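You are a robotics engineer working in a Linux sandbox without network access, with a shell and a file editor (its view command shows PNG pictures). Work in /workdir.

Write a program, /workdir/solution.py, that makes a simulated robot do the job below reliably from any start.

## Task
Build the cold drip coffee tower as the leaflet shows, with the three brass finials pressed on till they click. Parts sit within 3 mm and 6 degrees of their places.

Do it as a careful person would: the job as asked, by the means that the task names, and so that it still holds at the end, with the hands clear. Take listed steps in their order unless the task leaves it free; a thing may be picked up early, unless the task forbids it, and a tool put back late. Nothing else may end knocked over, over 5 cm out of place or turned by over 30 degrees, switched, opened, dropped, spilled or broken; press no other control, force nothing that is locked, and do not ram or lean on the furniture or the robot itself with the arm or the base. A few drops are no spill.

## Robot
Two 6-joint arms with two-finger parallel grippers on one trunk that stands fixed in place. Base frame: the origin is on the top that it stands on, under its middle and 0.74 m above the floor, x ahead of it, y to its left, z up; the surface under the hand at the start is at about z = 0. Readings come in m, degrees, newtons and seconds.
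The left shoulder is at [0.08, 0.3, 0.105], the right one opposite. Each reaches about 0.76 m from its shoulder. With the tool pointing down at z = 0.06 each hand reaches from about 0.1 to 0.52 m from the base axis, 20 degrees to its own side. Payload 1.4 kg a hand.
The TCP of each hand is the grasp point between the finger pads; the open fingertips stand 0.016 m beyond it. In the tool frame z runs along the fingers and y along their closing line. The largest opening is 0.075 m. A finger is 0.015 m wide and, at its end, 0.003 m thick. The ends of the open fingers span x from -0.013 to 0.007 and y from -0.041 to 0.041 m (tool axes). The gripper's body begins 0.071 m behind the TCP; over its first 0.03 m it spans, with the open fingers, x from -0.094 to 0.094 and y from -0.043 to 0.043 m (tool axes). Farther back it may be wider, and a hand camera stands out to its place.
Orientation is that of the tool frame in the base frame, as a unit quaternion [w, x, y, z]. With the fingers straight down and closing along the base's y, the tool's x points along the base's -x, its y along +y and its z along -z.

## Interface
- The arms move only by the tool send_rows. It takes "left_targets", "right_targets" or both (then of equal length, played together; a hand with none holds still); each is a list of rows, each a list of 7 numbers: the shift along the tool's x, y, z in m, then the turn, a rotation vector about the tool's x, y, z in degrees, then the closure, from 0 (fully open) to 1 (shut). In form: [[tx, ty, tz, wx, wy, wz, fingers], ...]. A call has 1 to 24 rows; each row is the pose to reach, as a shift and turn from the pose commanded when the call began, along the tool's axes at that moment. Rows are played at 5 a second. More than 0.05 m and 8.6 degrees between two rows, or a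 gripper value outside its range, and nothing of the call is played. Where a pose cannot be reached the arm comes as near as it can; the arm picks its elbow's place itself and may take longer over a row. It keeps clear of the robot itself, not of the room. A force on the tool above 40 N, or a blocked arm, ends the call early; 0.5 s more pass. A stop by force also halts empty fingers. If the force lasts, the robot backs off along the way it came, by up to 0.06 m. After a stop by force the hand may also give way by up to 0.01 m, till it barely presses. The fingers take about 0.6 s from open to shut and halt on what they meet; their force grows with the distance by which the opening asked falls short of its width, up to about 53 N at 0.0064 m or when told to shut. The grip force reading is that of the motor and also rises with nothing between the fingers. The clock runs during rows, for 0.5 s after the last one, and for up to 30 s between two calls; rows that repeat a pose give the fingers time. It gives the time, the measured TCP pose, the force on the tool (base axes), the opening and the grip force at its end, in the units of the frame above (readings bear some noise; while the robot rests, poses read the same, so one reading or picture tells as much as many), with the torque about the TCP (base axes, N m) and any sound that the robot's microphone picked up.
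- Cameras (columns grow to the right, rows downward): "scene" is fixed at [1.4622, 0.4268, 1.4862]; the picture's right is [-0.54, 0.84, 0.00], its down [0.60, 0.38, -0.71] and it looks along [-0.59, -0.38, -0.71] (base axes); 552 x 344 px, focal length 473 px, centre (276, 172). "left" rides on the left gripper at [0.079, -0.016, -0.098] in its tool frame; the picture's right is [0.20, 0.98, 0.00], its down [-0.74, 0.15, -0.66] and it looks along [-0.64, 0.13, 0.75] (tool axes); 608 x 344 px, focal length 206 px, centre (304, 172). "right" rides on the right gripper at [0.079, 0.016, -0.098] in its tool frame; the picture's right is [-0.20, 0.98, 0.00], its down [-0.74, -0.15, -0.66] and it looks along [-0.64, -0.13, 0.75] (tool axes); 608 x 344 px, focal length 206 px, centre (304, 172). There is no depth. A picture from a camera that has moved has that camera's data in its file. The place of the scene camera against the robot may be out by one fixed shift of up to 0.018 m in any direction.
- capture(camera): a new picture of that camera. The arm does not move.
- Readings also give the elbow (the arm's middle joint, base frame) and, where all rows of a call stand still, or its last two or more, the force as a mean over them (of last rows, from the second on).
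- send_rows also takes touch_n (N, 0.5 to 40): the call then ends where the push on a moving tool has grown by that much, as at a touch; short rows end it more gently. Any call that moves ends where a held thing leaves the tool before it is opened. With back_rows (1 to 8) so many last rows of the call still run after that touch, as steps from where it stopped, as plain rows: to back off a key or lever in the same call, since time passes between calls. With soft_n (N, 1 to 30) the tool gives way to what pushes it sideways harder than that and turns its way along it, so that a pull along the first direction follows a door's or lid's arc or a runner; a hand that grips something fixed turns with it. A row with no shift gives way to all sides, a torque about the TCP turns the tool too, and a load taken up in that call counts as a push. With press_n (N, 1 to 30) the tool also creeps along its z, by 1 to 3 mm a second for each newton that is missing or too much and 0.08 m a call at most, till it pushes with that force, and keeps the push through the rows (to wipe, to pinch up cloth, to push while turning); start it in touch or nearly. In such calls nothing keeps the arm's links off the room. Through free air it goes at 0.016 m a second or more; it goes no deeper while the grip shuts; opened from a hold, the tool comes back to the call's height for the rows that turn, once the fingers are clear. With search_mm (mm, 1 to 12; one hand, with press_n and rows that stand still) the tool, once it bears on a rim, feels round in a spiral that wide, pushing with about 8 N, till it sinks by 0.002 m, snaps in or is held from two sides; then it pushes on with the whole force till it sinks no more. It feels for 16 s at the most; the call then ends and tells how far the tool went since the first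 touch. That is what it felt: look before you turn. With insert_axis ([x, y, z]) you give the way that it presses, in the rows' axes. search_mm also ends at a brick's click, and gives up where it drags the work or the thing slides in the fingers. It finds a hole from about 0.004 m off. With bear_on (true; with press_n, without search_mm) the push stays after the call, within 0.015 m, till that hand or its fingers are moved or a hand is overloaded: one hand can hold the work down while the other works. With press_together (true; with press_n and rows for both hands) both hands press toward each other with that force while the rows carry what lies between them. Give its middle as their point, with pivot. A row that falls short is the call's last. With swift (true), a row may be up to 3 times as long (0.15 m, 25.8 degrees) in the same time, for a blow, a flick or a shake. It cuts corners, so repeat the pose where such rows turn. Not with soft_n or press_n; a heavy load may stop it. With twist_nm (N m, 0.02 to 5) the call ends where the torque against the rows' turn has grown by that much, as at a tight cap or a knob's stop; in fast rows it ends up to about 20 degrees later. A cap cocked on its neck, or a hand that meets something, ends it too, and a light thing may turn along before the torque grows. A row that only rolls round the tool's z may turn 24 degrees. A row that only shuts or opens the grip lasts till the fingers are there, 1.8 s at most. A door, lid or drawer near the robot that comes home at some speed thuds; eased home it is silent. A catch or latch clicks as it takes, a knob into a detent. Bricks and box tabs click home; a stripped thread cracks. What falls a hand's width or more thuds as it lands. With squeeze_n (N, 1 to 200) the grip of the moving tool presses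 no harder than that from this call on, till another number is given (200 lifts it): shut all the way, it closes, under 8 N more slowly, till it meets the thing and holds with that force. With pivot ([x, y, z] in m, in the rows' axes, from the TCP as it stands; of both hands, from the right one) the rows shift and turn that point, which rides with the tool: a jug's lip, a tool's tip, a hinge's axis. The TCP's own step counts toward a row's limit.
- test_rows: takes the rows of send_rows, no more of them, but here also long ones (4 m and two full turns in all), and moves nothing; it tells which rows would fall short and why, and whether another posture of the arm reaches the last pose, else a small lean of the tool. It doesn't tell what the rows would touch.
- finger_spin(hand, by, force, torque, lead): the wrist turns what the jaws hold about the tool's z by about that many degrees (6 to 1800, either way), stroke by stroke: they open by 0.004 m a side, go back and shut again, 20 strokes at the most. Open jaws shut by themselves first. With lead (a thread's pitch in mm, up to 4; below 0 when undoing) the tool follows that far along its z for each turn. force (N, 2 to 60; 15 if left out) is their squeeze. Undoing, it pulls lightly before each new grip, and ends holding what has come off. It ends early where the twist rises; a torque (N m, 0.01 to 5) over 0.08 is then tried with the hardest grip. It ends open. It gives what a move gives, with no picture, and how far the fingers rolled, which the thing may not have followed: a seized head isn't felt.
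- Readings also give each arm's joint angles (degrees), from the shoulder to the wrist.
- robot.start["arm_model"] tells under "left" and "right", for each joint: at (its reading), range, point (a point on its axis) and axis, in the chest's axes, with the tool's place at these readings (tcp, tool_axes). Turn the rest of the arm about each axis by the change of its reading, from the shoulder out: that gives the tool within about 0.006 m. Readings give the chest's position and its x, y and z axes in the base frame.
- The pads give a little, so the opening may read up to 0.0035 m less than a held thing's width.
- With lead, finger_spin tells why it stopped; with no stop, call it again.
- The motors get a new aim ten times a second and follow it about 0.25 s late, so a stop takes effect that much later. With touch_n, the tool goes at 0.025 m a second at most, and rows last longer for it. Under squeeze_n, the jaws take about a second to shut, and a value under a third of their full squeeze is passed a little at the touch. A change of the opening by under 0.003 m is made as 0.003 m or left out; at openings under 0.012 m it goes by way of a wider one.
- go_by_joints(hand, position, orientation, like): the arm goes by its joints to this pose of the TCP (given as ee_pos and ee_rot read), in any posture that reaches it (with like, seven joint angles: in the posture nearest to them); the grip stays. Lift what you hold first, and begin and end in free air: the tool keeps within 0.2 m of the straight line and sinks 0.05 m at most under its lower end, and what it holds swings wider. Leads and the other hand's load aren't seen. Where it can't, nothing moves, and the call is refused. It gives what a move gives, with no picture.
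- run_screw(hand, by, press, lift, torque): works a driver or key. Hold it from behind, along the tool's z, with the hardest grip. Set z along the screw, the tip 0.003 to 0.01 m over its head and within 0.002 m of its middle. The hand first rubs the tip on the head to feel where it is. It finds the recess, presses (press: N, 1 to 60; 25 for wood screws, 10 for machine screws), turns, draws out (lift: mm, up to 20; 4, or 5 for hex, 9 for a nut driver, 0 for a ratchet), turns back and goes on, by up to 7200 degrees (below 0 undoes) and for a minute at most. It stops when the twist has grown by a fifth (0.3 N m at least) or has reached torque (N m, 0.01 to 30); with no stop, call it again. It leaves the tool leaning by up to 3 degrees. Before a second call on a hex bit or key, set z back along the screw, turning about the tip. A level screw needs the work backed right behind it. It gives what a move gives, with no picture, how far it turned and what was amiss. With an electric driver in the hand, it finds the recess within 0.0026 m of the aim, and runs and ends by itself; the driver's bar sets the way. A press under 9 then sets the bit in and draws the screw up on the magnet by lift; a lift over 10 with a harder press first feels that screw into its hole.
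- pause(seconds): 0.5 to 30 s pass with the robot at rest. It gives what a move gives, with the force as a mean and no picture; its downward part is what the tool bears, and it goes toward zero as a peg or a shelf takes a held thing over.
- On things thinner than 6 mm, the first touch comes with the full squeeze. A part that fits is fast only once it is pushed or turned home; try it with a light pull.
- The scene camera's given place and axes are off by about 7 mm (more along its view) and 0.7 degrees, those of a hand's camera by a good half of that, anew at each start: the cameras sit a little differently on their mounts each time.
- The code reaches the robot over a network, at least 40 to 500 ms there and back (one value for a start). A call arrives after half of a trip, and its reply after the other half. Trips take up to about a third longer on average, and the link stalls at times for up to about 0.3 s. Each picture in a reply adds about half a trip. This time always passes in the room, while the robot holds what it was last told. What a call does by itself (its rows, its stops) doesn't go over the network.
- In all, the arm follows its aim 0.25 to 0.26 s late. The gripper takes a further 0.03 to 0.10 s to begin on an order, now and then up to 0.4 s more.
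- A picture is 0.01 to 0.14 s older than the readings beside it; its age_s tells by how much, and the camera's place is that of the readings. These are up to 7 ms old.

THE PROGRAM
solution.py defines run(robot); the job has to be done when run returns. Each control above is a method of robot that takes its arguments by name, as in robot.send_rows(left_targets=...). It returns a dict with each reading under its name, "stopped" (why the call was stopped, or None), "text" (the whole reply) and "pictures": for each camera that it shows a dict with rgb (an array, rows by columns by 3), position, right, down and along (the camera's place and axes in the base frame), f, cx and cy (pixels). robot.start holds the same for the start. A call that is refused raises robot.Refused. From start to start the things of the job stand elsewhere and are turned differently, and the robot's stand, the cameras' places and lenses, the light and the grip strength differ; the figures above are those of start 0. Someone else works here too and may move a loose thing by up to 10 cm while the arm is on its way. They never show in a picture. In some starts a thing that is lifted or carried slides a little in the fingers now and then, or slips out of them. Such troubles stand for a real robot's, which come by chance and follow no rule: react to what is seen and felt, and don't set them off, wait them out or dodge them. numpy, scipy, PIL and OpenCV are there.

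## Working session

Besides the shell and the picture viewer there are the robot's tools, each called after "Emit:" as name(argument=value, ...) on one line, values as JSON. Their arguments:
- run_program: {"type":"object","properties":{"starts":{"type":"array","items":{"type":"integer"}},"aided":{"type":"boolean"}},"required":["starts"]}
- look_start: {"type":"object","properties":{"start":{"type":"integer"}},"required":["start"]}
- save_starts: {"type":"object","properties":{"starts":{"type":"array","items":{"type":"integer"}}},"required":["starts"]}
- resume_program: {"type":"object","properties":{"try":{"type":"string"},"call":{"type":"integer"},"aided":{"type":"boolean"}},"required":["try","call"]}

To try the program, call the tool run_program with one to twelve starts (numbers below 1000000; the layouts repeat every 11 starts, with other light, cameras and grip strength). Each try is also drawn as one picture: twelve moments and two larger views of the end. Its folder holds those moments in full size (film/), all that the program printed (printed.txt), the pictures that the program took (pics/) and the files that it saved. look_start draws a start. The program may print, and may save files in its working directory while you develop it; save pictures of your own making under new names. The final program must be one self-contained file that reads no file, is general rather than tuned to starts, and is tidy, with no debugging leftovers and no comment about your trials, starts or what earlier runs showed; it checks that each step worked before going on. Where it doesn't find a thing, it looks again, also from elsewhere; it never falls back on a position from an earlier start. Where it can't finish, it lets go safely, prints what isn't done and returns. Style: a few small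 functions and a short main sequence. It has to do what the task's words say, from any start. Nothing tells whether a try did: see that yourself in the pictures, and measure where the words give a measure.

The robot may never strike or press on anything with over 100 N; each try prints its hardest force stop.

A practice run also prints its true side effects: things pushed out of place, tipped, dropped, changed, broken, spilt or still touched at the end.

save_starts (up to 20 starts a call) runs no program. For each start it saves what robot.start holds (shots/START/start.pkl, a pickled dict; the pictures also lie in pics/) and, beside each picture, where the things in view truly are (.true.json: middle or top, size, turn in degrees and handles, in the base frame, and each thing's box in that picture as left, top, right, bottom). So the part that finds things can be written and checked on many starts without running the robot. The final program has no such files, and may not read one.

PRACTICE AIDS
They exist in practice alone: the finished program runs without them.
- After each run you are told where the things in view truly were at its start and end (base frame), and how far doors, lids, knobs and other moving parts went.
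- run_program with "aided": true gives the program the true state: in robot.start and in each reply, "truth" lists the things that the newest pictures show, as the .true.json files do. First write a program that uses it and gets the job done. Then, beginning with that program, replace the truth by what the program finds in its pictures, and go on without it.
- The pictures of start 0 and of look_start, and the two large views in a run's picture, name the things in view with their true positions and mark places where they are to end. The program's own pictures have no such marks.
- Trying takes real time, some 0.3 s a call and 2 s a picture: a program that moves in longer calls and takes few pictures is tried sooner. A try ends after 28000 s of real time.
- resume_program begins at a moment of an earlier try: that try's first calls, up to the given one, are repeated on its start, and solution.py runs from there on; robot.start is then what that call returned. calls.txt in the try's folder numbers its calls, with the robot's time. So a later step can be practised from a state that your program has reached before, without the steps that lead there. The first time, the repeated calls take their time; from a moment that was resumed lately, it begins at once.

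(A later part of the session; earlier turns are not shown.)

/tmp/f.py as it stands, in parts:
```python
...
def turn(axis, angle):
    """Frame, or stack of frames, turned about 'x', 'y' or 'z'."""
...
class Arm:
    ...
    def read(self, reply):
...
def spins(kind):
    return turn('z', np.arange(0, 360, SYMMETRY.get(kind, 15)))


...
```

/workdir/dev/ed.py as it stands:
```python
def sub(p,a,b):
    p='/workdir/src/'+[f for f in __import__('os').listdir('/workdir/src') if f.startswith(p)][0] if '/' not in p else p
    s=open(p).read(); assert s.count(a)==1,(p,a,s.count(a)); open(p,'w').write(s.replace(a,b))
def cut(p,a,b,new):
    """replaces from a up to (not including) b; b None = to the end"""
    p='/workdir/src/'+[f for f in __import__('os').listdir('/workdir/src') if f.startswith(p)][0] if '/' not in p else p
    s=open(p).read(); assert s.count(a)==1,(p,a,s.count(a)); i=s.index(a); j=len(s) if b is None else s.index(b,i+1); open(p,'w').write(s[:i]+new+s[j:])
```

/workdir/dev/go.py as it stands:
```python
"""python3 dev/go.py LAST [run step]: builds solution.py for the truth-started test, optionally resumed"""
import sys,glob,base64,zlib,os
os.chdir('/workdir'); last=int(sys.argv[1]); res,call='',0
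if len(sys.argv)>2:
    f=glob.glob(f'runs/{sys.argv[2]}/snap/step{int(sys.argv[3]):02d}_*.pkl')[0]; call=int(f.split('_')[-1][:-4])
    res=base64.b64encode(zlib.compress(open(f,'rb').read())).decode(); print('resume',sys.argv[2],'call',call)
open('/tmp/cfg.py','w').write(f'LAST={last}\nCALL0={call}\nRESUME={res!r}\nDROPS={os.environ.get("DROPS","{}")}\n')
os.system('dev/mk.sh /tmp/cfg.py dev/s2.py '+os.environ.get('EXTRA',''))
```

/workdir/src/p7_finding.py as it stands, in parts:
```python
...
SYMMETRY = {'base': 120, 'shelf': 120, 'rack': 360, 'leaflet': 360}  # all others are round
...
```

```bash
cd /workdir && grep -n "spins(\|SYMMETRY" src/p* && cat src/p7*
```

```text
src/p7_finding.py:3:SYMMETRY = {'base': 120, 'shelf': 120, 'rack': 360, 'leaflet': 360}  # all others are round
src/p7_finding.py:10:def spins(kind):
src/p7_finding.py:11:    return turn('z', np.arange(0, 360, SYMMETRY.get(kind, 15)))
src/p7_finding.py:17:    if kind in SYMMETRY:
src/p7_finding.py:101:                               0:360 if lying else SYMMETRY.get(kind, 1):15].reshape(3, -1)
src/p7_finding.py:122:    rough = thing.kind in SYMMETRY or lean(pose) > 20
src/p7_finding.py:234:        thing.rest = thing.rest @ max(spins('base'), key=lambda spin: np.trace(inv(thing.hints[0]) @ thing.pose @ spin))
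src/p8_skills.py:68:    upright = shift(z=heights) @ (pose @ spins(kind))[:, None] @ hold
src/p8_skills.py:79:    return ease.max(), spins(kind)[ease.argmax()]
src/p9_main.py:60:    for spin, side, tilt in itertools.product(spins('base'), (90, -90), GRIPS['base'].tilts):
src/p9_main.py:87:    base.rest = base.rest @ min(spins('base'), key=lambda spin: norm((base.pose @ spin @ HOLES[2])[:2, 3] - SHOULDER))
# ---------------------------------------------------------------- finding

SYMMETRY = {'base': 120, 'shelf': 120, 'rack': 360, 'leaflet': 360}  # all others are round
TABLE = (-0.2, -0.85), (0.58, 0.3)
SPOTS = {'right': [(0.28, -0.28, 0), (0.3, -0.45, 0), (0.22, -0.62, 0), (0.05, -0.55, 0), (-0.05, -0.6, 0.12),
                   (0.18, -0.35, 0), (0.36, -0.1, 0), (0.2, -0.05, 0), (0, -0.17, 0)],
         'left': [(0.36, 0.1, 0), (0.3, -0.1, 0), (0.14, 0.08, 0)]}


def spins(kind):
    return turn('z', np.arange(0, 360, SYMMETRY.get(kind, 15)))


@functools.lru_cache(maxsize=None)
def rests(kind):
    """The frames in which a thing stays put on a level top, the most upright first."""
    if kind in SYMMETRY:
        return [np.eye(4)]
    shape, found = SHAPES[kind], []
    hull = ConvexHull(shape.corners[:, ::2])
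    for (x, z, offset), ends in zip(hull.equations, hull.points[hull.simplices]):
        rest = shift(z=-offset) @ turn('y', np.degrees(np.arctan2(x, -z)))
        (along, _, height), feet = carry(rest, shape.middle[None])[0], ends @ rest[0, ::2]
        stance = np.ptp(feet)
        if x > -1e-6 and abs(along - feet.mean()) < stance / 2 + 0.003 and stance > min(0.45 * height, 0.015):
            found.append(shift(-along) @ rest)
    return sorted(found, key=lean)


@functools.lru_cache(maxsize=None)
def sketch(kind, rest):
    """Points on a resting thing and on the top round it, their materials, and which of them are on the thing."""
    points, materials, frame = [], [], rests(kind)[rest]
    for name, offset, count in [(kind, frame, 50)] + [(name, offset, 4) for name, offset in STOCK if kind == 'rack']:
        shape = SHAPES[name]
        nearest = [shape.pieces[number].material
                   for number in np.argmin([piece.distance(shape.dots) for piece in shape.pieces], axis=0)]
        chosen = RANDOM.choice(np.flatnonzero(np.array(nearest) != 'faint'), count)
        points += [*carry(offset, shape.dots[chosen] * 0.9 + shape.middle * 0.1)]
        materials += [MATERIALS.index(nearest[number]) for number in chosen]
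    if kind == 'leaflet':
        face = SHAPES[kind].pieces[0]
        around = face.middle + 1.15 * (np.linspace(*face.ends, 5).reshape(-1, 3) - face.middle)
        around = around[abs((around - face.middle) / (face.corners.max(0) - face.middle)).max(1) > 1.1]
    else:
        sides, around = ConvexHull(carry(frame, SHAPES[kind].corners)[:, :2]).equations, ring(1, 0, 24)
        around *= ((0.012 - sides[:, 2]) / np.maximum(around[:, :2] @ sides[:, :2].T, 1e-6)).min(1)[:, None]
    materials += [np.bincount(materials).argmax()] * len(around)
    return np.r_[points, around], np.array(materials), np.arange(len(materials)) < len(points)


def heat(view, places, level):
    """For each resting thing and each of its places: the likeness summed on it and round it, and the points counted.

    What is known to stand higher than the level is left out.
    """
    grid = np.mgrid[4:view.size[0]:8, 4:view.size[1]:8].T
    solids = [solid for solid in view.scene.solids() if carry(solid[2], solid[1].corners)[:, 2].max() > level + 0.003]
    covered = np.any([np.isfinite(depth) for _, _, depth in view.hits(grid.reshape(-1, 2), solids)], axis=0)
    covered = cv2.dilate(covered.reshape(grid.shape[:2]).astype(np.uint8), np.ones((2, 2))) > 0
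    maps, not_table = np.zeros((len(MATERIALS), *view.size[::-1])), 1 - likeness(view.colour, FAINT) ** 2
    for material in {material for resting in places for material in sketch(*resting)[1]}:
        maps[material] = likeness(view.colour, material) * not_table
    maps[GLASS] = np.clip(tint(view.colour) / 0.07, 0, 1)
    for resting, frames in places.items():
        points, materials, inside = sketch(*resting)
        sums, near = np.zeros((len(frames), 2, 2)), view.within(*view.project(frames[:, :3, 3]), border=-40)
        shares = np.c_[inside / inside.sum(), ~inside / (~inside).sum()]
        for some in np.array_split(np.flatnonzero(near), 1 + near.sum() // 1000):
            pixels, depth = view.project(carry(frames[some], points))
            column, row = np.moveaxis(np.clip(pixels, 0, view.size - 1).astype(int), -1, 0)
            seen = view.within(pixels, depth) & ~covered[row // 8, column // 8]
            weight = seen / (1 + (depth / view.arm.RANGE) ** 4)
            sums[some] = np.stack([(maps[materials, row, column] * weight) @ shares, weight @ shares], axis=1)
        yield sums


def is_vacant(scene, kind, poses):
    """For a stack of poses, whether a thing would keep out of the others, but for their outer millimetres.

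    An upright one may stand in the rack or in the tower.
    """
    shape, vacant = SHAPES[kind], np.ones(len(poses), bool)
    dots = shape.dots[::len(shape.dots) // 30 + 1]
    inward = unit(dots[:, :2]) * np.minimum(norm(dots[:, :2], axis=1, keepdims=True), 0.009)
    core = carry(poses, np.c_[dots[:, :2] - inward, np.clip(dots[:, 2], 0.005, shape.high[2] - 0.005)])
    for other in scene.things:
        if other.known:
            encloses = bool(other.built or other.kind == 'rack') and kind not in (other.kind, 'shelf')
            outside = other.shape.distance(carry(inv(other.pose), core), 0.003).min(1) > 0.002
            vacant &= outside | encloses & (poses[:, 2, 2] > 0.87)
    return vacant


def guesses(scene, views, restings, low, high, level=0.0):
    """For each kind of thing and way of resting: the few free poses within a level rectangle that look most like it."""
    places = {}
    for kind, rest in restings:
        step, lying = 0.003 + 0.07 * SHAPES[kind].radius, 1 < lean(rests(kind)[rest]) < 179
        x, y, angle = np.mgrid[low[0]:high[0]:step * (1 + 0.3 * lying), low[1]:high[1]:step * (1 + 0.3 * lying),
                               0:360 if lying else SYMMETRY.get(kind, 1):15].reshape(3, -1)
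        places[kind, rest] = shift(x, y, level) @ turn('z', angle)
    totals = [np.zeros((len(frames), 2, 2)) for frames in places.values()]
    for view in views:
        totals = [total + sums for total, sums in zip(totals, heat(view.recall(), places, level))]
    found = []
    for ((kind, rest), frames), sums in zip(places.items(), totals):
        score = (sums[:, 0] / (sums[:, 1] + [0.25, 0.05])) @ [1, -1]
        order = np.argsort(-score)[:min(3000, sum(score > 0.12))]
        poses = frames[order] @ rests(kind)[rest]
        left = is_vacant(scene, kind, poses)
        for _ in range(4):
            if left.any():
                best = left.argmax()
                found.append((kind, poses[best]))
                left &= norm((frames[order] - frames[order[best]])[:, :2, 3], axis=1) > 0.6 * SHAPES[kind].radius
    return found


def weigh(scene, views, thing, pose, leaning):
    """Puts a thing near a pose and fits it to all views; returns the share of its outline that they bear out."""
    rough = thing.kind in SYMMETRY or lean(pose) > 20
    thing.put(scene.belief, pose, spread(5 + 4 * rough, 6 * leaning, 7 * leaning, 6 * rough),
              shift(*carry(pose, thing.shape.middle[None])[0]))
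    lengths = np.array([len(view.recall().contour(thing)[0]) for view in views])
    best = np.argsort(-lengths)[:4]
    shares = np.nan_to_num([views[number].recall().fit(thing, need=0.4) for number in best])
    return shares @ lengths[best] / (lengths[best].sum() + 10) - 0.08 * leaning - 0.15 * (lean(pose) > 150)


def is_borne(scene, thing, pose):
    """Whether a thing in this pose would rest on the table or on another thing."""
    return carry(pose, thing.shape.corners)[:, 2].min() < 0.007 or scene.gap(thing, pose) < 0.006


def find(scene, views, things, candidates, leanings=(False,)):
    """Gives things those of the candidate poses that fit best; things that are not found stay without a parent."""
    trials = []
    for (kind, pose), leaning in itertools.product(candidates, leanings):
        thing = next(thing for thing in things if thing.kind == kind)
        with scene.belief.trial():
            share = weigh(scene, views, thing, pose, leaning)
            unmoved = share > 0.42 and any(pose is hint for hint in thing.hints)
            trials.append((share + 0.1 * unmoved, kind, thing.pose, leaning))
        thing.parent = None
    say('find', ' '.join(f'{kind[:4]}:{share:.2f}@{pose[0,3]:.3f},{pose[1,3]:.3f},{pose[2,3]:.3f} L{lean(pose):.0f}{"*" * leaning}' for share, kind, pose, leaning in sorted(trials, key=lambda trial: -trial[0])[:8]))
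    for share, kind, pose, leaning in sorted(trials, key=lambda trial: -trial[0]):
        thing = next((thing for thing in things if thing.kind == kind and not thing.parent), None)
        if thing and share > 0.42 and is_vacant(scene, kind, pose[None])[0] and is_borne(scene, thing, pose):
            weigh(scene, views, thing, pose, leaning)
    refit(views, things)


def find_upright(scene, views, things):
    restings = sorted({(thing.kind, 0) for thing in things})
    find(scene, views, things, guesses(scene, views, restings, *TABLE))


def find_fallen(scene, views, thing, low, high):
    """Seeks a thing within a rectangle, resting any way on the table or on something flat, or leaning on it."""
    restings = [(thing.kind, rest) for rest in range(len(rests(thing.kind)))]
    flats = scene.every('base', 'shelf', 'rack')
    refit(views, flats)
    candidates = [(thing.kind, pose) for pose in thing.hints] + guesses(scene, views, restings, low, high)
    for flat in flats:
        if flat.known:
            corners = carry(flat.pose, flat.shape.corners)
            start, end = np.maximum(low, corners.min(0)[:2]), np.minimum(high, corners.max(0)[:2])
            if (start < end).all():
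                candidates += guesses(scene, views, restings, start, end, corners[:, 2].max())
    find(scene, views, [thing], candidates, (False, True))


def refit(views, things):
    for view, thing in itertools.product(views, things):
        if thing.known:
            view.recall().fit(thing, need=0.6)


def look_at(scene, arm, spots, distance, slope):
    """A picture of each spot that the arm can get a view of; spots above the table are seen more from the side."""
    views = []
    for spot in np.array(spots, float):
        with contextlib.suppress(Unreachable):
            travel(scene, arm, viewpoint(Space(scene, arm), spot, distance, slope - 200 * spot[2]))
            views.append(look(scene, arm))
    return views


def sweep(scene, slope):
    """Pictures of the whole table from above."""
    views = []
    for hand, spots in SPOTS.items():
        views += look_at(scene, scene.arms[hand], spots, 0.4, slope)
        park(scene, scene.arms[hand])
    return views


def survey(scene):
    """Finds everything on the table, the large and plain things first, and looks again for what is missing."""
    (base,), (leaflet,), views = scene.every('base'), scene.every('leaflet'), []
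    find_upright(scene, [View(scene, scene.mast, scene.robot.start['pictures']['scene'])], [leaflet])
    if leaflet.known:
        leaflet.put(scene.belief, leaflet.pose, spread(15, 0, 0, 4))
    for slope in (70, 58, 80):
        views += sweep(scene, slope)
        refit(views, [leaflet])
        for kinds, afresh in itertools.product(INVENTORY, (True, False)):
            group = scene.every(*kinds)
            if not all(thing.known for thing in group):
                wanted = [thing for thing in group if afresh and thing is not leaflet or not thing.known]
                for thing in wanted:
                    thing.parent = None
                find_upright(scene, views, wanted)
        say('survey', [thing.kind for thing in scene.things if not thing.known])
        if all(thing.known for thing in scene.things):
            break
    base.built, scene.safe_height = 'base', 0.115
    scene.ground = [thing.pose[:2, 3] for thing in scene.things if thing.known and thing.root is thing is not leaflet]


def relocate(scene, thing):
    """Finds a lost thing again: first round about where it was last, then anywhere on the table."""
    views = []
    if thing.hints:
        spot = carry(thing.hints[0], thing.shape.middle[None])[0] * [1, 1, 0]
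        views = look_at(scene, scene.arms['right'], [spot, *spot + ring(0.1, 0, 4)], 0.33, 65)
        find_fallen(scene, views, thing, spot[:2] - 0.2, spot[:2] + 0.2)
    if not thing.known:
        find_fallen(scene, views + sweep(scene, RANDOM.uniform(55, 80)), thing, *TABLE)
    if not thing.known:
        raise Trouble(f'the {thing.kind} is not to be found')
    if thing.kind == 'base' and thing.hints:
        thing.rest = thing.rest @ max(spins('base'), key=lambda spin: np.trace(inv(thing.hints[0]) @ thing.pose @ spin))
```

```bash
cd /workdir && export OMP_NUM_THREADS=1 OPENBLAS_NUM_THREADS=1 && python3 - <<'EOF'
exec(open('/workdir/dev/ed.py').read())
sub('p7',"    return turn('z', np.arange(0, 360, SYMMETRY.get(kind, 15)))","    return turn('z', np.arange(0, 360, SYMMETRY.get(kind, {'needle': 2, 'finial': 5}.get(kind, 15))))")
EOF
time python3 dev/dry.py 0 1 2 3 4 5 6 7 8 9 10
```

```text
== 0 51s
drip dish 5s drag 1.30 5mm t10 1.19/1.20 | carafe 1s t20 1.20/1.20 | funnel 1s t20 1.20/1.20 | pale post 1 2s t25 0.81/1.10 | pale post 2 3s t25 0.80/1.11 | pale post 3 2s t40 1.12/1.04 | lower shelf 2s t25 1.12/1.01 | coffee cylinder 1s t35 1.20/1.12 | filter 2s t36 1.19/1.06 | spreader 1s t35 1.19/1.15 | dark post 1 3s t35 0.96/1.04 | dark post 2 3s t35 1.09/0.98 | dark post 3 2s t50 1.16/1.04 | upper shelf 2s t40 1.14/1.06 | finial 1 3s t54 1.00/1.02 P t55 F26 e1.02 | finial 2 6s t54 0.82/0.97 P t50 F30 e0.79 | finial 3 5s t48 0.44/0.98 P t65 F25 e0.58 | globe 3s t54 1.07/1.12 | lid 2s t50 1.19/0.92 | needle 2s t80 1.19/0.63
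== 1 35s
drip dish 5s drag 1.25 38mm t10 1.20/1.19 | carafe 1s t20 1.20/1.20 | funnel 1s t20 1.20/1.20 | pale post 1 1s t25 0.79/1.10 | pale post 2 1s t25 0.78/1.10 | pale post 3 1s t25 0.98/1.09 | lower shelf 2s t25 1.05/1.12 | coffee cylinder 1s t35 1.19/1.16 | filter 1s t40 1.19/1.14 | spreader 1s t35 1.20/1.16 | dark post 1 1s t35 1.00/1.03 | dark post 2 1s t35 1.00/0.97 | dark post 3 1s t35 1.04/0.73 | upper shelf 3s t43 0.89/1.03 | finial 1 2s t54 1.05/0.96 P t60 F25 e0.73 | finial 2 3s t54 1.05/0.96 P t50 F28 e0.79 | finial 3 2s t48 0.92/0.50 P t55 F18 e0.17 | globe 1s t58 1.17/0.48 | lid 2s t50 1.18/0.71 | needle 1s t85 1.20/0.17
== 2 34s
drip dish 3s t10 1.10/1.20 | carafe 1s t20 1.19/1.19 | funnel 2s t10 1.08/1.19 | pale post 1 1s t25 0.78/1.06 | pale post 2 1s t25 0.77/1.11 | pale post 3 2s t25 0.98/1.18 | lower shelf 1s t25 1.08/1.14 | coffee cylinder 1s t35 1.19/1.19 | filter 1s t44 1.20/1.19 | spreader 1s t35 1.19/1.19 | dark post 1 1s t35 1.01/0.96 | dark post 2 1s t35 1.00/0.98 | dark post 3 1s t35 1.04/1.05 | upper shelf 1s t40 1.11/1.07 | finial 1 3s t54 1.06/1.01 P t50 F27 e1.02 | finial 2 3s t54 1.05/1.03 P t50 F28 e1.03 | finial 3 3s t48 0.92/1.02 P t65 F25 e0.67 | globe 2s t58 1.19/0.80 | lid 2s t50 1.19/0.86 | needle 2s t80 1.20/0.67
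== 3 33s
drip dish 3s drag 1.30 45mm t10 1.19/1.19 | carafe 1s t20 1.19/1.20 | funnel 1s t20 1.19/1.20 | pale post 1 1s t25 0.80/1.07 | pale post 2 1s t25 0.80/1.11 | pale post 3 2s t25 0.97/1.14 | lower shelf 1s t25 1.12/1.13 | coffee cylinder 1s t35 1.20/1.20 | filter 1s t44 1.19/1.20 | spreader 1s t35 1.02/1.20 | dark post 1 1s t35 1.03/0.98 | dark post 2 1s t35 1.09/0.97 | dark post 3 1s t35 1.11/1.05 | upper shelf 1s t43 1.19/1.06 | finial 1 3s t54 1.01/1.00 P t50 F25 e0.84 | finial 2 2s t54 0.83/1.02 P t50 F26 e1.02 | finial 3 2s t48 0.48/1.02 P t65 F23 e0.69 | globe 1s t58 1.20/0.77 | lid 2s t50 1.12/0.67 | needle 2s t80 1.20/0.67
== 4 34s
drip dish 4s drag 1.30 35mm t10 1.19/1.19 | carafe 1s t20 1.20/1.20 | funnel 2s t20 1.17/1.20 | pale post 1 1s t25 0.79/1.09 | pale post 2 1s t25 0.78/1.13 | pale post 3 1s t25 0.97/1.15 | lower shelf 2s t25 1.12/1.15 | coffee cylinder 1s t35 1.20/1.20 | filter 1s t40 1.19/1.20 | spreader 1s t35 1.19/1.20 | dark post 1 1s t35 1.00/1.02 | dark post 2 1s t35 1.01/0.99 | dark post 3 1s t35 1.03/1.05 | upper shelf 2s t35 1.11/1.08 | finial 1 3s t54 1.05/1.02 P t50 F26 e1.02 | finial 2 3s t54 1.04/0.99 P t50 F32 e0.79 | finial 3 2s t48 0.91/1.02 P t60 F24 e0.65 | globe 1s t58 1.19/0.81 | lid 2s t50 1.19/1.10 | needle 2s t80 1.20/0.67
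== 5 34s
drip dish 4s drag 1.30 45mm t10 1.20/1.20 | carafe 1s t20 1.20/1.20 | funnel 3s t10 0.78/1.20 | pale post 1 2s t25 0.77/1.07 | pale post 2 1s t25 0.77/1.11 | pale post 3 2s t25 0.97/1.10 | lower shelf 1s t25 1.15/1.13 | coffee cylinder 1s t35 1.19/1.19 | filter 1s t40 1.19/1.15 | spreader 1s t35 0.76/1.19 | dark post 1 1s t35 0.99/0.97 | dark post 2 1s t35 1.01/0.97 | dark post 3 1s t35 1.04/0.86 | upper shelf 1s t40 1.18/1.05 | finial 1 3s t54 1.05/0.99 P t50 F27 e0.73 | finial 2 2s t54 1.05/1.02 P t50 F27 e0.84 | finial 3 2s t48 0.92/0.67 P t60 F19 e0.16 | globe 1s t58 1.20/0.79 | lid 1s t50 0.98/0.82 | needle 2s t80 1.20/0.64
== 6 30s
drip dish 3s t10 1.14/1.19 | carafe 1s t20 1.19/1.19 | funnel 1s t20 1.19/1.19 | pale post 1 1s t25 0.80/1.07 | pale post 2 1s t25 0.79/1.11 | pale post 3 2s t25 0.98/1.19 | lower shelf 1s t25 1.12/1.14 | coffee cylinder 1s t35 1.19/1.19 | filter 1s t40 1.19/1.19 | spreader 1s t35 1.05/1.19 | dark post 1 1s t35 0.99/0.96 | dark post 2 1s t35 1.06/0.98 | dark post 3 1s t35 1.11/1.06 | upper shelf 1s t40 1.10/1.07 | finial 1 3s t54 1.03/1.01 P t55 F33 e0.80 | finial 2 2s t54 1.02/1.03 P t50 F30 e1.03 | finial 3 2s t48 0.89/1.02 P t60 F23 e0.72 | globe 1s t58 1.19/1.18 | lid 1s t50 1.19/1.00 | needle 1s t80 1.20/0.67
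== 7 38s
drip dish 3s drag 1.30 5mm t10 1.16/1.20 | carafe 1s t20 1.20/1.19 | funnel 1s t20 1.20/1.19 | pale post 1 1s t25 0.77/1.10 | pale post 2 1s t25 0.76/1.11 | pale post 3 2s t25 0.98/1.06 | lower shelf 2s t25 1.08/1.00 | coffee cylinder 1s t35 1.14/1.19 | filter 1s t40 1.19/1.14 | spreader 2s t35 1.20/1.19 | dark post 1 1s t35 1.01/1.04 | dark post 2 1s t35 1.02/0.98 | dark post 3 2s t35 1.04/1.04 | upper shelf 2s t43 0.47/1.07 | finial 1 3s t54 1.06/1.02 P t55 F27 e1.03 | finial 2 3s t54 1.06/0.98 P t50 F29 e0.79 | finial 3 4s t48 0.92/1.00 P t60 F23 e0.74 | globe 3s t58 0.90/1.11 | lid 2s t50 1.14/0.82 | needle 2s t80 1.20/0.67
== 8 34s
drip dish 3s drag 1.24 39mm t10 1.19/1.19 | carafe 1s t20 1.19/1.20 | funnel 1s t20 1.06/1.20 | pale post 1 1s t25 0.82/1.09 | pale post 2 1s t25 0.82/1.12 | pale post 3 1s t25 0.96/1.14 | lower shelf 1s t25 1.14/1.15 | coffee cylinder 1s t35 1.19/1.20 | filter 1s t40 1.19/1.18 | spreader 3s t35 1.03/1.20 | dark post 1 2s t35 1.04/1.02 | dark post 2 1s t35 1.09/0.99 | dark post 3 1s t35 1.11/1.05 | upper shelf 2s t40 1.11/1.08 | finial 1 3s t54 1.00/1.02 P t50 F25 e1.02 | finial 2 3s t54 0.82/0.99 P t50 F30 e0.79 | finial 3 2s t48 0.47/1.02 P t65 F23 e0.66 | globe 1s t58 1.19/0.80 | lid 2s t50 1.14/0.99 | needle 2s t80 1.20/0.65
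== 9 42s
drip dish 4s drag 1.30 45mm t10 1.15/1.19 | carafe 1s t20 1.19/1.20 | funnel 3s t10 0.94/1.20 | pale post 1 1s t25 0.77/1.07 | pale post 2 1s t25 0.77/1.11 | pale post 3 2s t25 0.97/1.13 | lower shelf 2s t25 1.07/1.14 | coffee cylinder 1s t35 1.19/1.20 | filter 1s t44 1.19/1.20 | spreader 1s t40 0.80/1.20 | dark post 1 2s t35 1.00/0.98 | dark post 2 1s t35 1.01/0.97 | dark post 3 1s t35 1.03/1.03 | upper shelf 2s t43 1.07/1.05 | finial 1 3s t54 1.05/1.00 P t50 F26 e0.85 | finial 2 3s t54 1.04/1.03 P t50 F27 e1.03 | finial 3 3s t48 0.91/0.85 P t70 F25 e0.17 | globe 1s t58 1.20/0.77 | lid 8s Lt47 1.01/0.00 free 76 3.02 !the lid needs another hold t50 1.13/0.72 | needle 2s t80 1.20/0.67
== 10 30s
drip dish 3s t10 1.19/1.19 | carafe 1s t20 1.20/1.20 | funnel 1s t20 1.10/1.20 | pale post 1 1s t25 0.79/1.07 | pale post 2 1s t25 0.78/1.11 | pale post 3 2s t25 0.97/1.18 | lower shelf 1s t25 1.14/1.13 | coffee cylinder 1s t35 1.19/1.20 | filter 1s t40 1.19/1.20 | spreader 1s t35 1.15/1.20 | dark post 1 1s t35 1.00/0.96 | dark post 2 1s t35 1.01/0.97 | dark post 3 1s t35 1.03/1.07 | upper shelf 1s t40 1.11/1.04 | finial 1 2s t54 1.05/1.00 P t50 F30 e0.85 | finial 2 2s t54 1.04/1.02 P t50 F29 e1.02 | finial 3 2s t48 0.91/1.02 P t60 F24 e0.80 | globe 2s t58 1.19/0.83 | lid 1s t50 1.19/1.02 | needle 1s t80 1.20/0.67
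real	3m18.587s
user	6m22.072s
sys	0m9.707s
```

```bash
cd /workdir && python3 - <<'EOF'
exec(open('/workdir/dev/ed.py').read())
sub('p7',"def spins(kind):\n","def spins(kind):\n    \"\"\"The turns about its axis that leave a thing looking the same; in finer steps where the wrist is cramped.\"\"\"\n")
EOF
rm -rf /tmp/src_bak11; cp -r src /tmp/src_bak11; python3 dev/final.py /tmp/f.py; python3 dev/go.py 20
```

```text
unused top set()
unused attrs set() set()
1933 lines; over 130: [] over 120: 0
```

Emit:
run_program(starts=[64,67,75,78,63,69])

```text
start 64: the program ran to its end; ended at 1236 s after 782 calls; force stops 0; side effects: none; picture: runs/036_start64/film.png
truly, at the start (base frame, m): tower base middle [0.232, -0.283, 0.012], turned 93.0 degrees; drip dish middle [0.286, -0.115, 0.008], turned 79.0 degrees; small carafe middle [0.176, -0.121, 0.044], turned 112.0 degrees; white funnel middle [-0.048, -0.234, 0.012], turned 69.0 degrees; pale post middle [0.249, -0.635, 0.091], turned 100.0 degrees; dark post middle [0.257, -0.684, 0.091], turned 100.0 degrees; pale post middle [0.2, -0.643, 0.091], turned 100.0 degrees; dark post middle [0.208, -0.693, 0.091], turned 100.0 degrees; pale post middle [0.15, -0.652, 0.091], turned 100.0 degrees; dark post middle [0.159, -0.701, 0.091], turned 100.0 degrees; tower shelf middle [0.284, -0.476, 0.006], turned 93.0 degrees; tower shelf middle [0.074, -0.477, 0.006], turned 86.0 degrees; coffee cylinder middle [0.313, 0.005, 0.048], turned 85.0 degrees; steel filter middle [0.198, 0.001, 0.031], turned 101.0 degrees; red spreader middle [0.106, -0.008, 0.01], turned 100.0 degrees; water globe middle [0.316, 0.106, 0.049], turned 82.0 degrees
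truly, at the end (base frame, m): tower base middle [0.274, -0.282, 0.012], turned 93.0 degrees; drip dish middle [0.289, -0.281, 0.027], turned 52.0 degrees; small carafe middle [0.291, -0.282, 0.066], turned 57.0 degrees; white funnel middle [0.29, -0.282, 0.114], turned -30.0 degrees; pale post middle [0.223, -0.285, 0.093], turned 153.0 degrees; dark post middle [0.327, -0.338, 0.23], turned -88.0 degrees; pale post middle [0.327, -0.338, 0.093], turned -117.0 degrees; dark post middle [0.222, -0.284, 0.23], turned -132.0 degrees; tower shelf middle [0.274, -0.282, 0.282], turned 93.0 degrees; tower shelf middle [0.299, -0.296, 0.155], turned -148.0 degrees; coffee cylinder middle [0.29, -0.281, 0.189], turned 45.0 degrees; steel filter middle [0.291, -0.281, 0.196], turned 29.0 degrees; red spreader middle [0.29, -0.281, 0.239], turned -65.0 degrees; water globe middle [0.29, -0.282, 0.321], turned 22.0 degrees; globe lid middle [0.289, -0.282, 0.372], turned 107.0 degrees; drip needle middle [0.289, -0.281, 0.338], turned -170.0 degrees
lid: the lid needs another hold
The tower is built.
cpu 156 real 889

start 67: the program ran to its end; ended at 1453 s after 875 calls; force stops 0; side effects: none; picture: runs/036_start67/film.png
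truly, at the start (base frame, m): tower base middle [0.219, -0.272, 0.012], turned 81.0 degrees; drip dish middle [0.428, -0.171, 0.008], turned 99.0 degrees; small carafe middle [0.303, -0.104, 0.044], turned 74.0 degrees; white funnel middle [0.204, -0.096, 0.012], turned 115.0 degrees; pale post middle [0.241, -0.617, 0.091], turned 99.0 degrees; dark post middle [0.249, -0.667, 0.091], turned 99.0 degrees; pale post middle [0.191, -0.625, 0.091], turned 99.0 degrees; dark post middle [0.199, -0.675, 0.091], turned 99.0 degrees; pale post middle [0.142, -0.633, 0.091], turned 99.0 degrees; dark post middle [0.15, -0.683, 0.091], turned 99.0 degrees; tower shelf middle [0.403, -0.516, 0.006], turned 101.0 degrees; tower shelf middle [0.165, -0.475, 0.006], turned 93.0 degrees; coffee cylinder middle [0.436, 0.003, 0.048], turned 103.0 degrees; red spreader middle [0.189, 0.018, 0.01], turned 89.0 degrees; water globe middle [0.397, 0.11, 0.049], turned 104.0 degrees; drip needle middle [0.103, -0.691, 0.065], turned 99.0 degrees
truly, at the end (base frame, m): tower base middle [0.291, -0.336, 0.012], turned 84.0 degrees; drip dish middle [0.308, -0.338, 0.027], turned 63.0 degrees; small carafe middle [0.307, -0.338, 0.066], turned 24.0 degrees; pale post middle [0.348, -0.283, 0.093], turned -81.0 degrees; dark post middle [0.335, -0.4, 0.23], turned -94.0 degrees; pale post middle [0.24, -0.331, 0.093], turned 161.0 degrees; dark post middle [0.348, -0.283, 0.23], turned -95.0 degrees; pale post middle [0.335, -0.4, 0.093], turned -124.0 degrees; dark post middle [0.24, -0.331, 0.23], turned -142.0 degrees; tower shelf middle [0.291, -0.336, 0.282], turned 84.0 degrees; tower shelf middle [0.291, -0.336, 0.155], turned 84.0 degrees; coffee cylinder middle [0.306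, -0.338, 0.189], turned 53.0 degrees; steel filter middle [0.305, -0.338, 0.196], turned 26.0 degrees; red spreader middle [0.306, -0.338, 0.239], turned 7.0 degrees; water globe middle [0.307, -0.338, 0.321], turned 37.0 degrees; globe lid middle [0.306, -0.339, 0.372], turned -24.0 degrees
drip dish: the base is not where it was
The tower is built.
cpu 183 real 1061

start 75: the program ran to its end; ended at 1491 s after 838 calls; force stops 0; side effects: none; picture: runs/036_start75/film.png
truly, at the start (base frame, m): tower base middle [0.232, -0.283, 0.012], turned 93.0 degrees; drip dish middle [0.286, -0.115, 0.008], turned 79.0 degrees; small carafe middle [0.176, -0.121, 0.044], turned 112.0 degrees; white funnel middle [-0.048, -0.234, 0.012], turned 69.0 degrees; pale post middle [0.249, -0.635, 0.091], turned 100.0 degrees; dark post middle [0.257, -0.684, 0.091], turned 100.0 degrees; pale post middle [0.2, -0.643, 0.091], turned 100.0 degrees; dark post middle [0.208, -0.693, 0.091], turned 100.0 degrees; pale post middle [0.15, -0.652, 0.091], turned 100.0 degrees; dark post middle [0.159, -0.701, 0.091], turned 100.0 degrees; tower shelf middle [0.284, -0.476, 0.006], turned 93.0 degrees; tower shelf middle [0.074, -0.477, 0.006], turned 86.0 degrees; coffee cylinder middle [0.313, 0.005, 0.048], turned 85.0 degrees; steel filter middle [0.198, 0.001, 0.031], turned 101.0 degrees; red spreader middle [0.106, -0.008, 0.01], turned 100.0 degrees; water globe middle [0.316, 0.106, 0.049], turned 82.0 degrees
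truly, at the end (base frame, m): tower base middle [0.276, -0.283, 0.012], turned 92.0 degrees; drip dish middle [0.293, -0.283, 0.027], turned 35.0 degrees; small carafe middle [0.292, -0.282, 0.066], turned 57.0 degrees; pale post middle [0.328, -0.34, 0.093], turned 94.0 degrees; dark post middle [0.329, -0.339, 0.23], turned -82.0 degrees; pale post middle [0.324, -0.222, 0.093], turned 137.0 degrees; dark post middle [0.324, -0.222, 0.23], turned -147.0 degrees; tower shelf middle [0.276, -0.283, 0.282], turned 92.0 degrees; tower shelf middle [0.301, -0.297, 0.155], turned -148.0 degrees; coffee cylinder middle [0.293, -0.282, 0.189], turned 41.0 degrees; steel filter middle [0.294, -0.282, 0.196], turned 29.0 degrees; red spreader middle [0.293, -0.282, 0.239], turned -64.0 degrees; water globe middle [0.292, -0.283, 0.321], turned 24.0 degrees; globe lid middle [0.291, -0.283, 0.372], turned 50.0 degrees; drip needle middle [0.291, -0.283, 0.338], turned -180.0 degrees; brass finial middle [0.328, -0.339, 0.302], turned -156.0 degrees
lid: the lid needs another hold
The tower is built.
cpu 168 real 1038

start 78: the program ran to its end; ended at 1325 s after 851 calls; force stops 0; side effects: none; picture: runs/036_start78/film.png
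truly, at the start (base frame, m): tower base middle [0.219, -0.272, 0.012], turned 81.0 degrees; drip dish middle [0.428, -0.171, 0.008], turned 99.0 degrees; small carafe middle [0.303, -0.104, 0.044], turned 74.0 degrees; white funnel middle [0.204, -0.096, 0.012], turned 115.0 degrees; pale post middle [0.241, -0.617, 0.091], turned 99.0 degrees; dark post middle [0.249, -0.667, 0.091], turned 99.0 degrees; pale post middle [0.191, -0.625, 0.091], turned 99.0 degrees; dark post middle [0.199, -0.675, 0.091], turned 99.0 degrees; pale post middle [0.142, -0.633, 0.091], turned 99.0 degrees; dark post middle [0.15, -0.683, 0.091], turned 99.0 degrees; tower shelf middle [0.403, -0.516, 0.006], turned 101.0 degrees; tower shelf middle [0.165, -0.475, 0.006], turned 93.0 degrees; coffee cylinder middle [0.436, 0.003, 0.048], turned 103.0 degrees; steel filter middle [0.335, 0.007, 0.031], turned 76.0 degrees; red spreader middle [0.189, 0.018, 0.01], turned 89.0 degrees; water globe middle [0.397, 0.11, 0.049], turned 104.0 degrees
truly, at the end (base frame, m): tower base middle [0.254, -0.26, 0.012], turned 61.0 degrees; drip dish middle [0.268, -0.267, 0.027], turned 90.0 degrees; small carafe middle [0.266, -0.267, 0.066], turned 47.0 degrees; white funnel middle [0.267, -0.267, 0.114], turned 73.0 degrees; pale post middle [0.27, -0.336, 0.093], turned 92.0 degrees; dark post middle [0.27, -0.336, 0.23], turned -119.0 degrees; pale post middle [0.209, -0.235, 0.093], turned 165.0 degrees; dark post middle [0.327, -0.233, 0.23], turned -119.0 degrees; pale post middle [0.326, -0.233, 0.093], turned -104.0 degrees; dark post middle [0.209, -0.235, 0.23], turned -103.0 degrees; tower shelf middle [0.269, -0.285, 0.282], turned -179.0 degrees; tower shelf middle [0.254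, -0.26, 0.155], turned 61.0 degrees; coffee cylinder middle [0.268, -0.269, 0.189], turned 75.0 degrees; steel filter middle [0.269, -0.269, 0.196], turned 48.0 degrees; red spreader middle [0.267, -0.269, 0.239], turned 30.0 degrees; water globe middle [0.269, -0.269, 0.321], turned 61.0 degrees
The tower is built.
cpu 174 real 1002

start 63: the program ran to its end; ended at 1222 s after 787 calls; force stops 0; side effects: none; picture: runs/036_start63/film.png
truly, at the start (base frame, m): tower base middle [0.245, -0.266, 0.012], turned 95.0 degrees; drip dish middle [0.429, -0.214, 0.008], turned 107.0 degrees; small carafe middle [0.274, -0.114, 0.044], turned 106.0 degrees; white funnel middle [0.111, -0.158, 0.012], turned 81.0 degrees; pale post middle [0.354, -0.635, 0.091], turned 78.0 degrees; dark post middle [0.344, -0.684, 0.091], turned 78.0 degrees; pale post middle [0.305, -0.625, 0.091], turned 78.0 degrees; dark post middle [0.295, -0.673, 0.091], turned 78.0 degrees; pale post middle [0.257, -0.614, 0.091], turned 78.0 degrees; dark post middle [0.246, -0.663, 0.091], turned 78.0 degrees; tower shelf middle [0.42, -0.451, 0.006], turned 91.0 degrees; tower shelf middle [0.182, -0.468, 0.006], turned 99.0 degrees; coffee cylinder middle [0.435, -0.042, 0.048], turned 94.0 degrees; red spreader middle [0.102, -0.073, 0.01], turned 100.0 degrees; water globe middle [0.373, 0.141, 0.049], turned 112.0 degrees; globe lid middle [0.158, 0.077, 0.009], turned 94.0 degrees
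truly, at the end (base frame, m): tower base middle [0.279, -0.239, 0.012], turned 75.0 degrees; drip dish middle [0.294, -0.243, 0.027], turned 107.0 degrees; small carafe middle [0.294, -0.244, 0.066], turned 78.0 degrees; white funnel middle [0.293, -0.244, 0.114], turned 68.0 degrees; pale post middle [0.312, -0.309, 0.093], turned 103.0 degrees; dark post middle [0.229, -0.226, 0.23], turned 164.0 degrees; pale post middle [0.229, -0.226, 0.093], turned 150.0 degrees; dark post middle [0.343, -0.196, 0.23], turned 134.0 degrees; pale post middle [0.343, -0.196, 0.093], turned 118.0 degrees; dark post middle [0.312, -0.309, 0.23], turned 105.0 degrees; tower shelf middle [0.279, -0.239, 0.282], turned 75.0 degrees; tower shelf middle [0.298, -0.26, 0.155], turned -165.0 degrees; coffee cylinder middle [0.294, -0.244, 0.189], turned 80.0 degrees; steel filter middle [0.295, -0.244, 0.196], turned 56.0 degrees; red spreader middle [0.294, -0.244, 0.239], turned -19.0 degrees; water globe middle [0.294, -0.244, 0.321], turned 69.0 degrees
The tower is built.
cpu 154 real 876

start 69: the program ran to its end; ended at 1221 s after 792 calls; force stops 0; side effects: none; picture: runs/036_start69/film.png
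truly, at the start (base frame, m): tower base middle [0.24, -0.267, 0.012], turned 101.0 degrees; drip dish middle [0.398, -0.137, 0.008], turned 84.0 degrees; white funnel middle [0.183, -0.113, 0.012], turned 79.0 degrees; pale post middle [0.359, -0.615, 0.091], turned 86.0 degrees; dark post middle [0.356, -0.664, 0.091], turned 86.0 degrees; pale post middle [0.31, -0.611, 0.091], turned 86.0 degrees; dark post middle [0.306, -0.661, 0.091], turned 86.0 degrees; pale post middle [0.26, -0.607, 0.091], turned 86.0 degrees; dark post middle [0.256, -0.657, 0.091], turned 86.0 degrees; tower shelf middle [0.411, -0.471, 0.006], turned 96.0 degrees; tower shelf middle [0.217, -0.481, 0.006], turned 90.0 degrees; coffee cylinder middle [0.391, 0.05, 0.048], turned 94.0 degrees; steel filter middle [0.298, 0.016, 0.031], turned 107.0 degrees; water globe middle [0.4, 0.15, 0.049], turned 82.0 degrees; globe lid middle [0.144, 0.107, 0.009], turned 63.0 degrees; drip needle middle [0.208, -0.655, 0.065], turned 86.0 degrees
truly, at the end (base frame, m): tower base middle [0.304, -0.304, 0.012], turned 99.0 degrees; drip dish middle [0.321, -0.302, 0.027], turned 64.0 degrees; small carafe middle [0.319, -0.301, 0.066], turned 43.0 degrees; pale post middle [0.363, -0.355, 0.093], turned 99.0 degrees; dark post middle [0.254, -0.312, 0.23], turned 127.0 degrees; pale post middle [0.253, -0.312, 0.093], turned 159.0 degrees; dark post middle [0.345, -0.239, 0.23], turned 158.0 degrees; pale post middle [0.344, -0.238, 0.093], turned 142.0 degrees; dark post middle [0.363, -0.354, 0.23], turned 129.0 degrees; tower shelf middle [0.304, -0.305, 0.282], turned 99.0 degrees; tower shelf middle [0.304, -0.304, 0.155], turned 99.0 degrees; coffee cylinder middle [0.321, -0.301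, 0.189], turned 43.0 degrees; steel filter middle [0.322, -0.3, 0.196], turned 55.0 degrees; red spreader middle [0.32, -0.3, 0.239], turned -54.0 degrees; water globe middle [0.32, -0.303, 0.321], turned 31.0 degrees; globe lid middle [0.319, -0.303, 0.372], turned -62.0 degrees
drip dish: the base is not where it was
finial 2: the part has slipped out of the fingers
The tower is built.
cpu 162 real 879
```

```bash
cd /workdir && for s in 64 67 75 78 63 69; do echo == $s; grep -n "TROUBLE\|LEFT\|free place\|laid\|choose needle\|choose lid\|rise\|slide?" runs/036_start$s/say.txt | cut -c1-200; done; ls runs/036_start64 runs/036_start64/film; cat dev/mont.py
```

```text
== 64
115:[309 500s 341r] slide? [0.47 0.59 0.44 0.53 0.44 0.4  0.14 0.16] -0.3
239:[650 1026s 728r] slide? [0.5  0.49 0.52 0.47 0.23 0.39 0.17 0.27] -1.9
246:[670 1050s 749r] choose lid [47.     1.023  0.   ] [0.0769 0.0795 0.    ] 0 LEFT
251:[680 1065s 765r] free place 75 3.0198262482682026
252:[688 1084s 774r] laid 0.835820895522388 [ 0.2918 -0.0961  0.    ] 0.0
253:[688 1084s 774r] TROUBLE lid the lid needs another hold 
254:[691 1092s 777r] choose lid [50.      1.1983  0.7656] [ 0.2918 -0.0961  0.    ] 0
260:[717 1130s 798r] slide? [0.63 0.67 0.71 0.39 0.19 0.21 0.28 0.27] -1.5
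265:[726 1146s 811r] choose needle [80.      1.1964  0.6586] [ 0.1133 -0.7106  0.0035] 2
269:[737 1162s 818r] rise 30.5 0.9 [-0.3, 2.4, -2.1]
== 67
10:[28 93s 104r] TROUBLE drip dish the base is not where it was 
42:[109 219s 166r] slide? [0.51 0.44 0.56 0.49 0.53 0.45 0.11 0.37] -3.0
45:[115 224s 172r] slide? [0.55 0.51 0.5  0.52 0.47 0.6  0.21 0.11] 2.8
71:[173 326s 227r] slide? [0.5  0.49 0.18 0.51 0.25 0.48 0.15 0.14] -0.8
107:[281 504s 334r] slide? [0.5  0.53 0.53 0.54 0.42 0.52 0.08 0.12] 0.8
120:[319 561s 370r] slide? [0.6  0.6  0.41 0.52 0.42 0.33 0.26 0.21] -0.2
135:[361 625s 412r] slide? [0.76 0.84 0.37 0.85 0.69 0.24 0.18 0.11] 0.3
167:[453 790s 521r] slide? [0.67 0.57 0.32 0.56 0.08 0.69 0.08 0.4 ] 0.0
263:[713 1212s 835r] slide? [0.5  0.42 0.43 0.41 0.53 0.38 0.17 0.22] -3.7
279:[775 1288s 927r] choose lid [50.      1.1952  1.1231] [0.1973 0.1315 0.    ] 0
286:[799 1326s 954r] slide? [0.63 0.59 0.54 0.63 0.08 0.21 0.1  0.29] 0.7
292:[814 1355s 975r] choose needle [80.      1.1975  0.603 ] [ 0.1152 -0.6897  0.0036] 2
296:[825 1372s 983r] rise 26.1 1.5 [0.1, -0.3, -1.1]
== 75
70:[171 316s 217r] slide? [0.66 0.66 0.64 0.57 0.33 0.46 0.28 0.08] -1.5
101:[252 467s 300r] slide? [0.55 0.56 0.56 0.56 0.46 0.51 0.12 0.12] 0.9
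126:[320 580s 372r] slide? [0.72 0.71 0.74 0.72 0.61 0.24 0.13 0.31] -0.0
146:[378 694s 440r] slide? [0.72 0.75 0.74 0.72 0.47 0.61 0.18 0.27] 0.3
167:[438 807s 514r] slide? [0.81 0.81 0.78 0.8  0.45 0.69 0.14 0.18] -0.3
259:[691 1223s 823r] choose lid [47.      1.0407  0.    ] [0.0775 0.0787 0.    ] 0 LEFT
264:[701 1240s 839r] free place 67 3.019834495162792
265:[709 1259s 848r] laid 0.7101449275362319 [ 0.1884 -0.0474  0.    ] 0.0
266:[709 1259s 848r] TROUBLE lid the lid needs another hold 
267:[712 1268s 851r] choose lid [50.      1.1561  1.095 ] [ 0.1884 -0.0474  0.    ] 0
273:[733 1305s 874r] slide? [0.62 0.63 0.5  0.31 0.25 0.29 0.13 0.36] 0.4
278:[742 1323s 886r] choose needle [80.      1.1971  0.6796] [ 0.1108 -0.7099  0.0035] 2
282:[755 1343s 895r] rise 28.3 1.0 [0.0, -0.5, -0.8]
293:[801 1427s 975r] slide? [0.65 0.61 0.62 0.67 0.49 0.64 0.2  0.17] 1.3
== 78
53:[135 254s 182r] slide? [0.65 0.68 0.68 0.73 0.16 0.44 0.19 0.08] -0.7
69:[176 308s 215r] slide? [0.57 0.57 0.56 0.52 0.39 0.45 0.05 0.03] -0.3
79:[203 359s 242r] slide? [0.55 0.61 0.38 0.57 0.27 0.6  0.17 0.26] 0.7
83:[216 370s 252r] slide? [0.57 0.55 0.54 0.56 0.59 0.54 0.23 0.08] -0.8
150:[409 664s 444r] slide? [0.62 0.57 0.48 0.64 0.39 0.42 0.17 0.22] -0.3
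237:[654 1025s 722r] slide? [0.5  0.51 0.38 0.34 0.18 0.32 0.16 0.16] 4.7
262:[717 1113s 792r] choose lid [50.      1.1959  0.7558] [0.1989 0.1292 0.    ] 0
269:[739 1146s 818r] slide? [0.69 0.54 0.54 0.7  0.23 0.34 0.21 0.14] 3.1
273:[745 1159s 825r] choose needle [85.      1.197   0.2259] [ 0.1195 -0.6888  0.0037] 2
277:[758 1178s 833r] rise 28.3 1.3 [0.2, -0.1, -1.6]
280:[771 1199s 848r] slide? [0.39 0.33 0.32 0.4  0.13 0.38 0.11 0.08] 1.2
284:[784 1223s 881r] slide? [0.51 0.65 0.62 0.58 0.11 0.55 0.1  0.09] -3.8
286:[789 1227s 886r] slide? [0.68 0.65 0.67 0.68 0.08 0.64 0.02 0.2 ] 2.6
== 63
48:[121 222s 166r] slide? [0.61 0.59 0.61 0.53 0.23 0.41 0.21 0.06] -1.1
63:[165 282s 201r] slide? [0.67 0.6  0.56 0.61 0.67 0.65 0.16 0.11] -0.4
190:[538 849s 590r] slide? [0.58 0.41 0.42 0.52 0.58 0.3  0.11 0.29] -5.1
209:[583 918s 641r] slide? [0.59 0.57 0.56 0.29 0.6  0.13 0.35 0.26] -6.2
253:[698 1088s 776r] choose lid [50.      1.1501  1.0773] [0.1589 0.075  0.    ] 0
264:[734 1142s 810r] choose needle [80.      1.1987  0.6395] [ 0.2135 -0.6581  0.0035] 2
268:[748 1161s 819r] rise 28.0 1.0 [0.3, -0.4, -1.6]
== 69
10:[33 114s 104r] TROUBLE drip dish the base is not where it was 
88:[253 432s 294r] slide? [0.64 0.64 0.64 0.64 0.55 0.35 0.09 0.08] -0.3
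123:[350 579s 388r] slide? [0.67 0.58 0.59 0.61 0.54 0.74 0.12 0.16] 3.0
201:[567 879s 620r] TROUBLE finial 2 the part has slipped out of the fingers 
228:[651 1009s 718r] slide? [0.65 0.5  0.66 0.52 0.54 0.3  0.15 0.25] -1.7
250:[706 1085s 779r] slide? [0.45 0.52 0.24 0.44 0.24 0.34 0.19 0.19] -0.5
255:[715 1100s 791r] choose lid [50.      1.1085  0.9139] [0.1462 0.1018 0.    ] 0
260:[731 1129s 808r] slide? [0.69 0.6  0.58 0.71 0.23 0.16 0.19 0.26] -0.8
266:[745 1149s 824r] choose needle [80.      1.1977  0.6566] [ 0.2135 -0.6579  0.0036] 2
270:[754 1162s 830r] rise 28.4 1.4 [0.4, -1.0, -3.6]
runs/036_start64:
calls.txt
film
film.png
log.pkl
pics
printed.txt
say.txt
snap
solution.py

runs/036_start64/film:
00_0s.png
01_34s.png
02_99s.png
03_147s.png
04_211s.png
05_298s.png
06_462s.png
07_645s.png
08_849s.png
09_997s.png
10_1170s.png
11_1236s.png
import cv2, numpy as np, sys
def mont(ims,cols=2,scale=1.0,out='/workdir/v/a.png',labels=None):
    ims=[cv2.imread(i) if isinstance(i,str) else np.ascontiguousarray(i[...,::-1]) for i in ims]
    ims=[cv2.resize(i,None,fx=scale,fy=scale,interpolation=cv2.INTER_CUBIC if scale>=1 else cv2.INTER_AREA) for i in ims]
    H=max(i.shape[0] for i in ims); W=max(i.shape[1] for i in ims)
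    rows=(len(ims)+cols-1)//cols
    M=np.zeros((rows*H,cols*W,3),np.uint8)
    for k,i in enumerate(ims):
        if labels: cv2.putText(i,str(labels[k]),(3,14),0,0.5,(0,255,255),1)
        M[k//cols*H:k//cols*H+i.shape[0],k%cols*W:k%cols*W+i.shape[1]]=i
    cv2.imwrite(out,M)
if __name__=='__main__':
    import os
    mont(sys.argv[3:],int(sys.argv[1]),float(sys.argv[2]),labels=[os.path.basename(f) for f in sys.argv[3:]])
```

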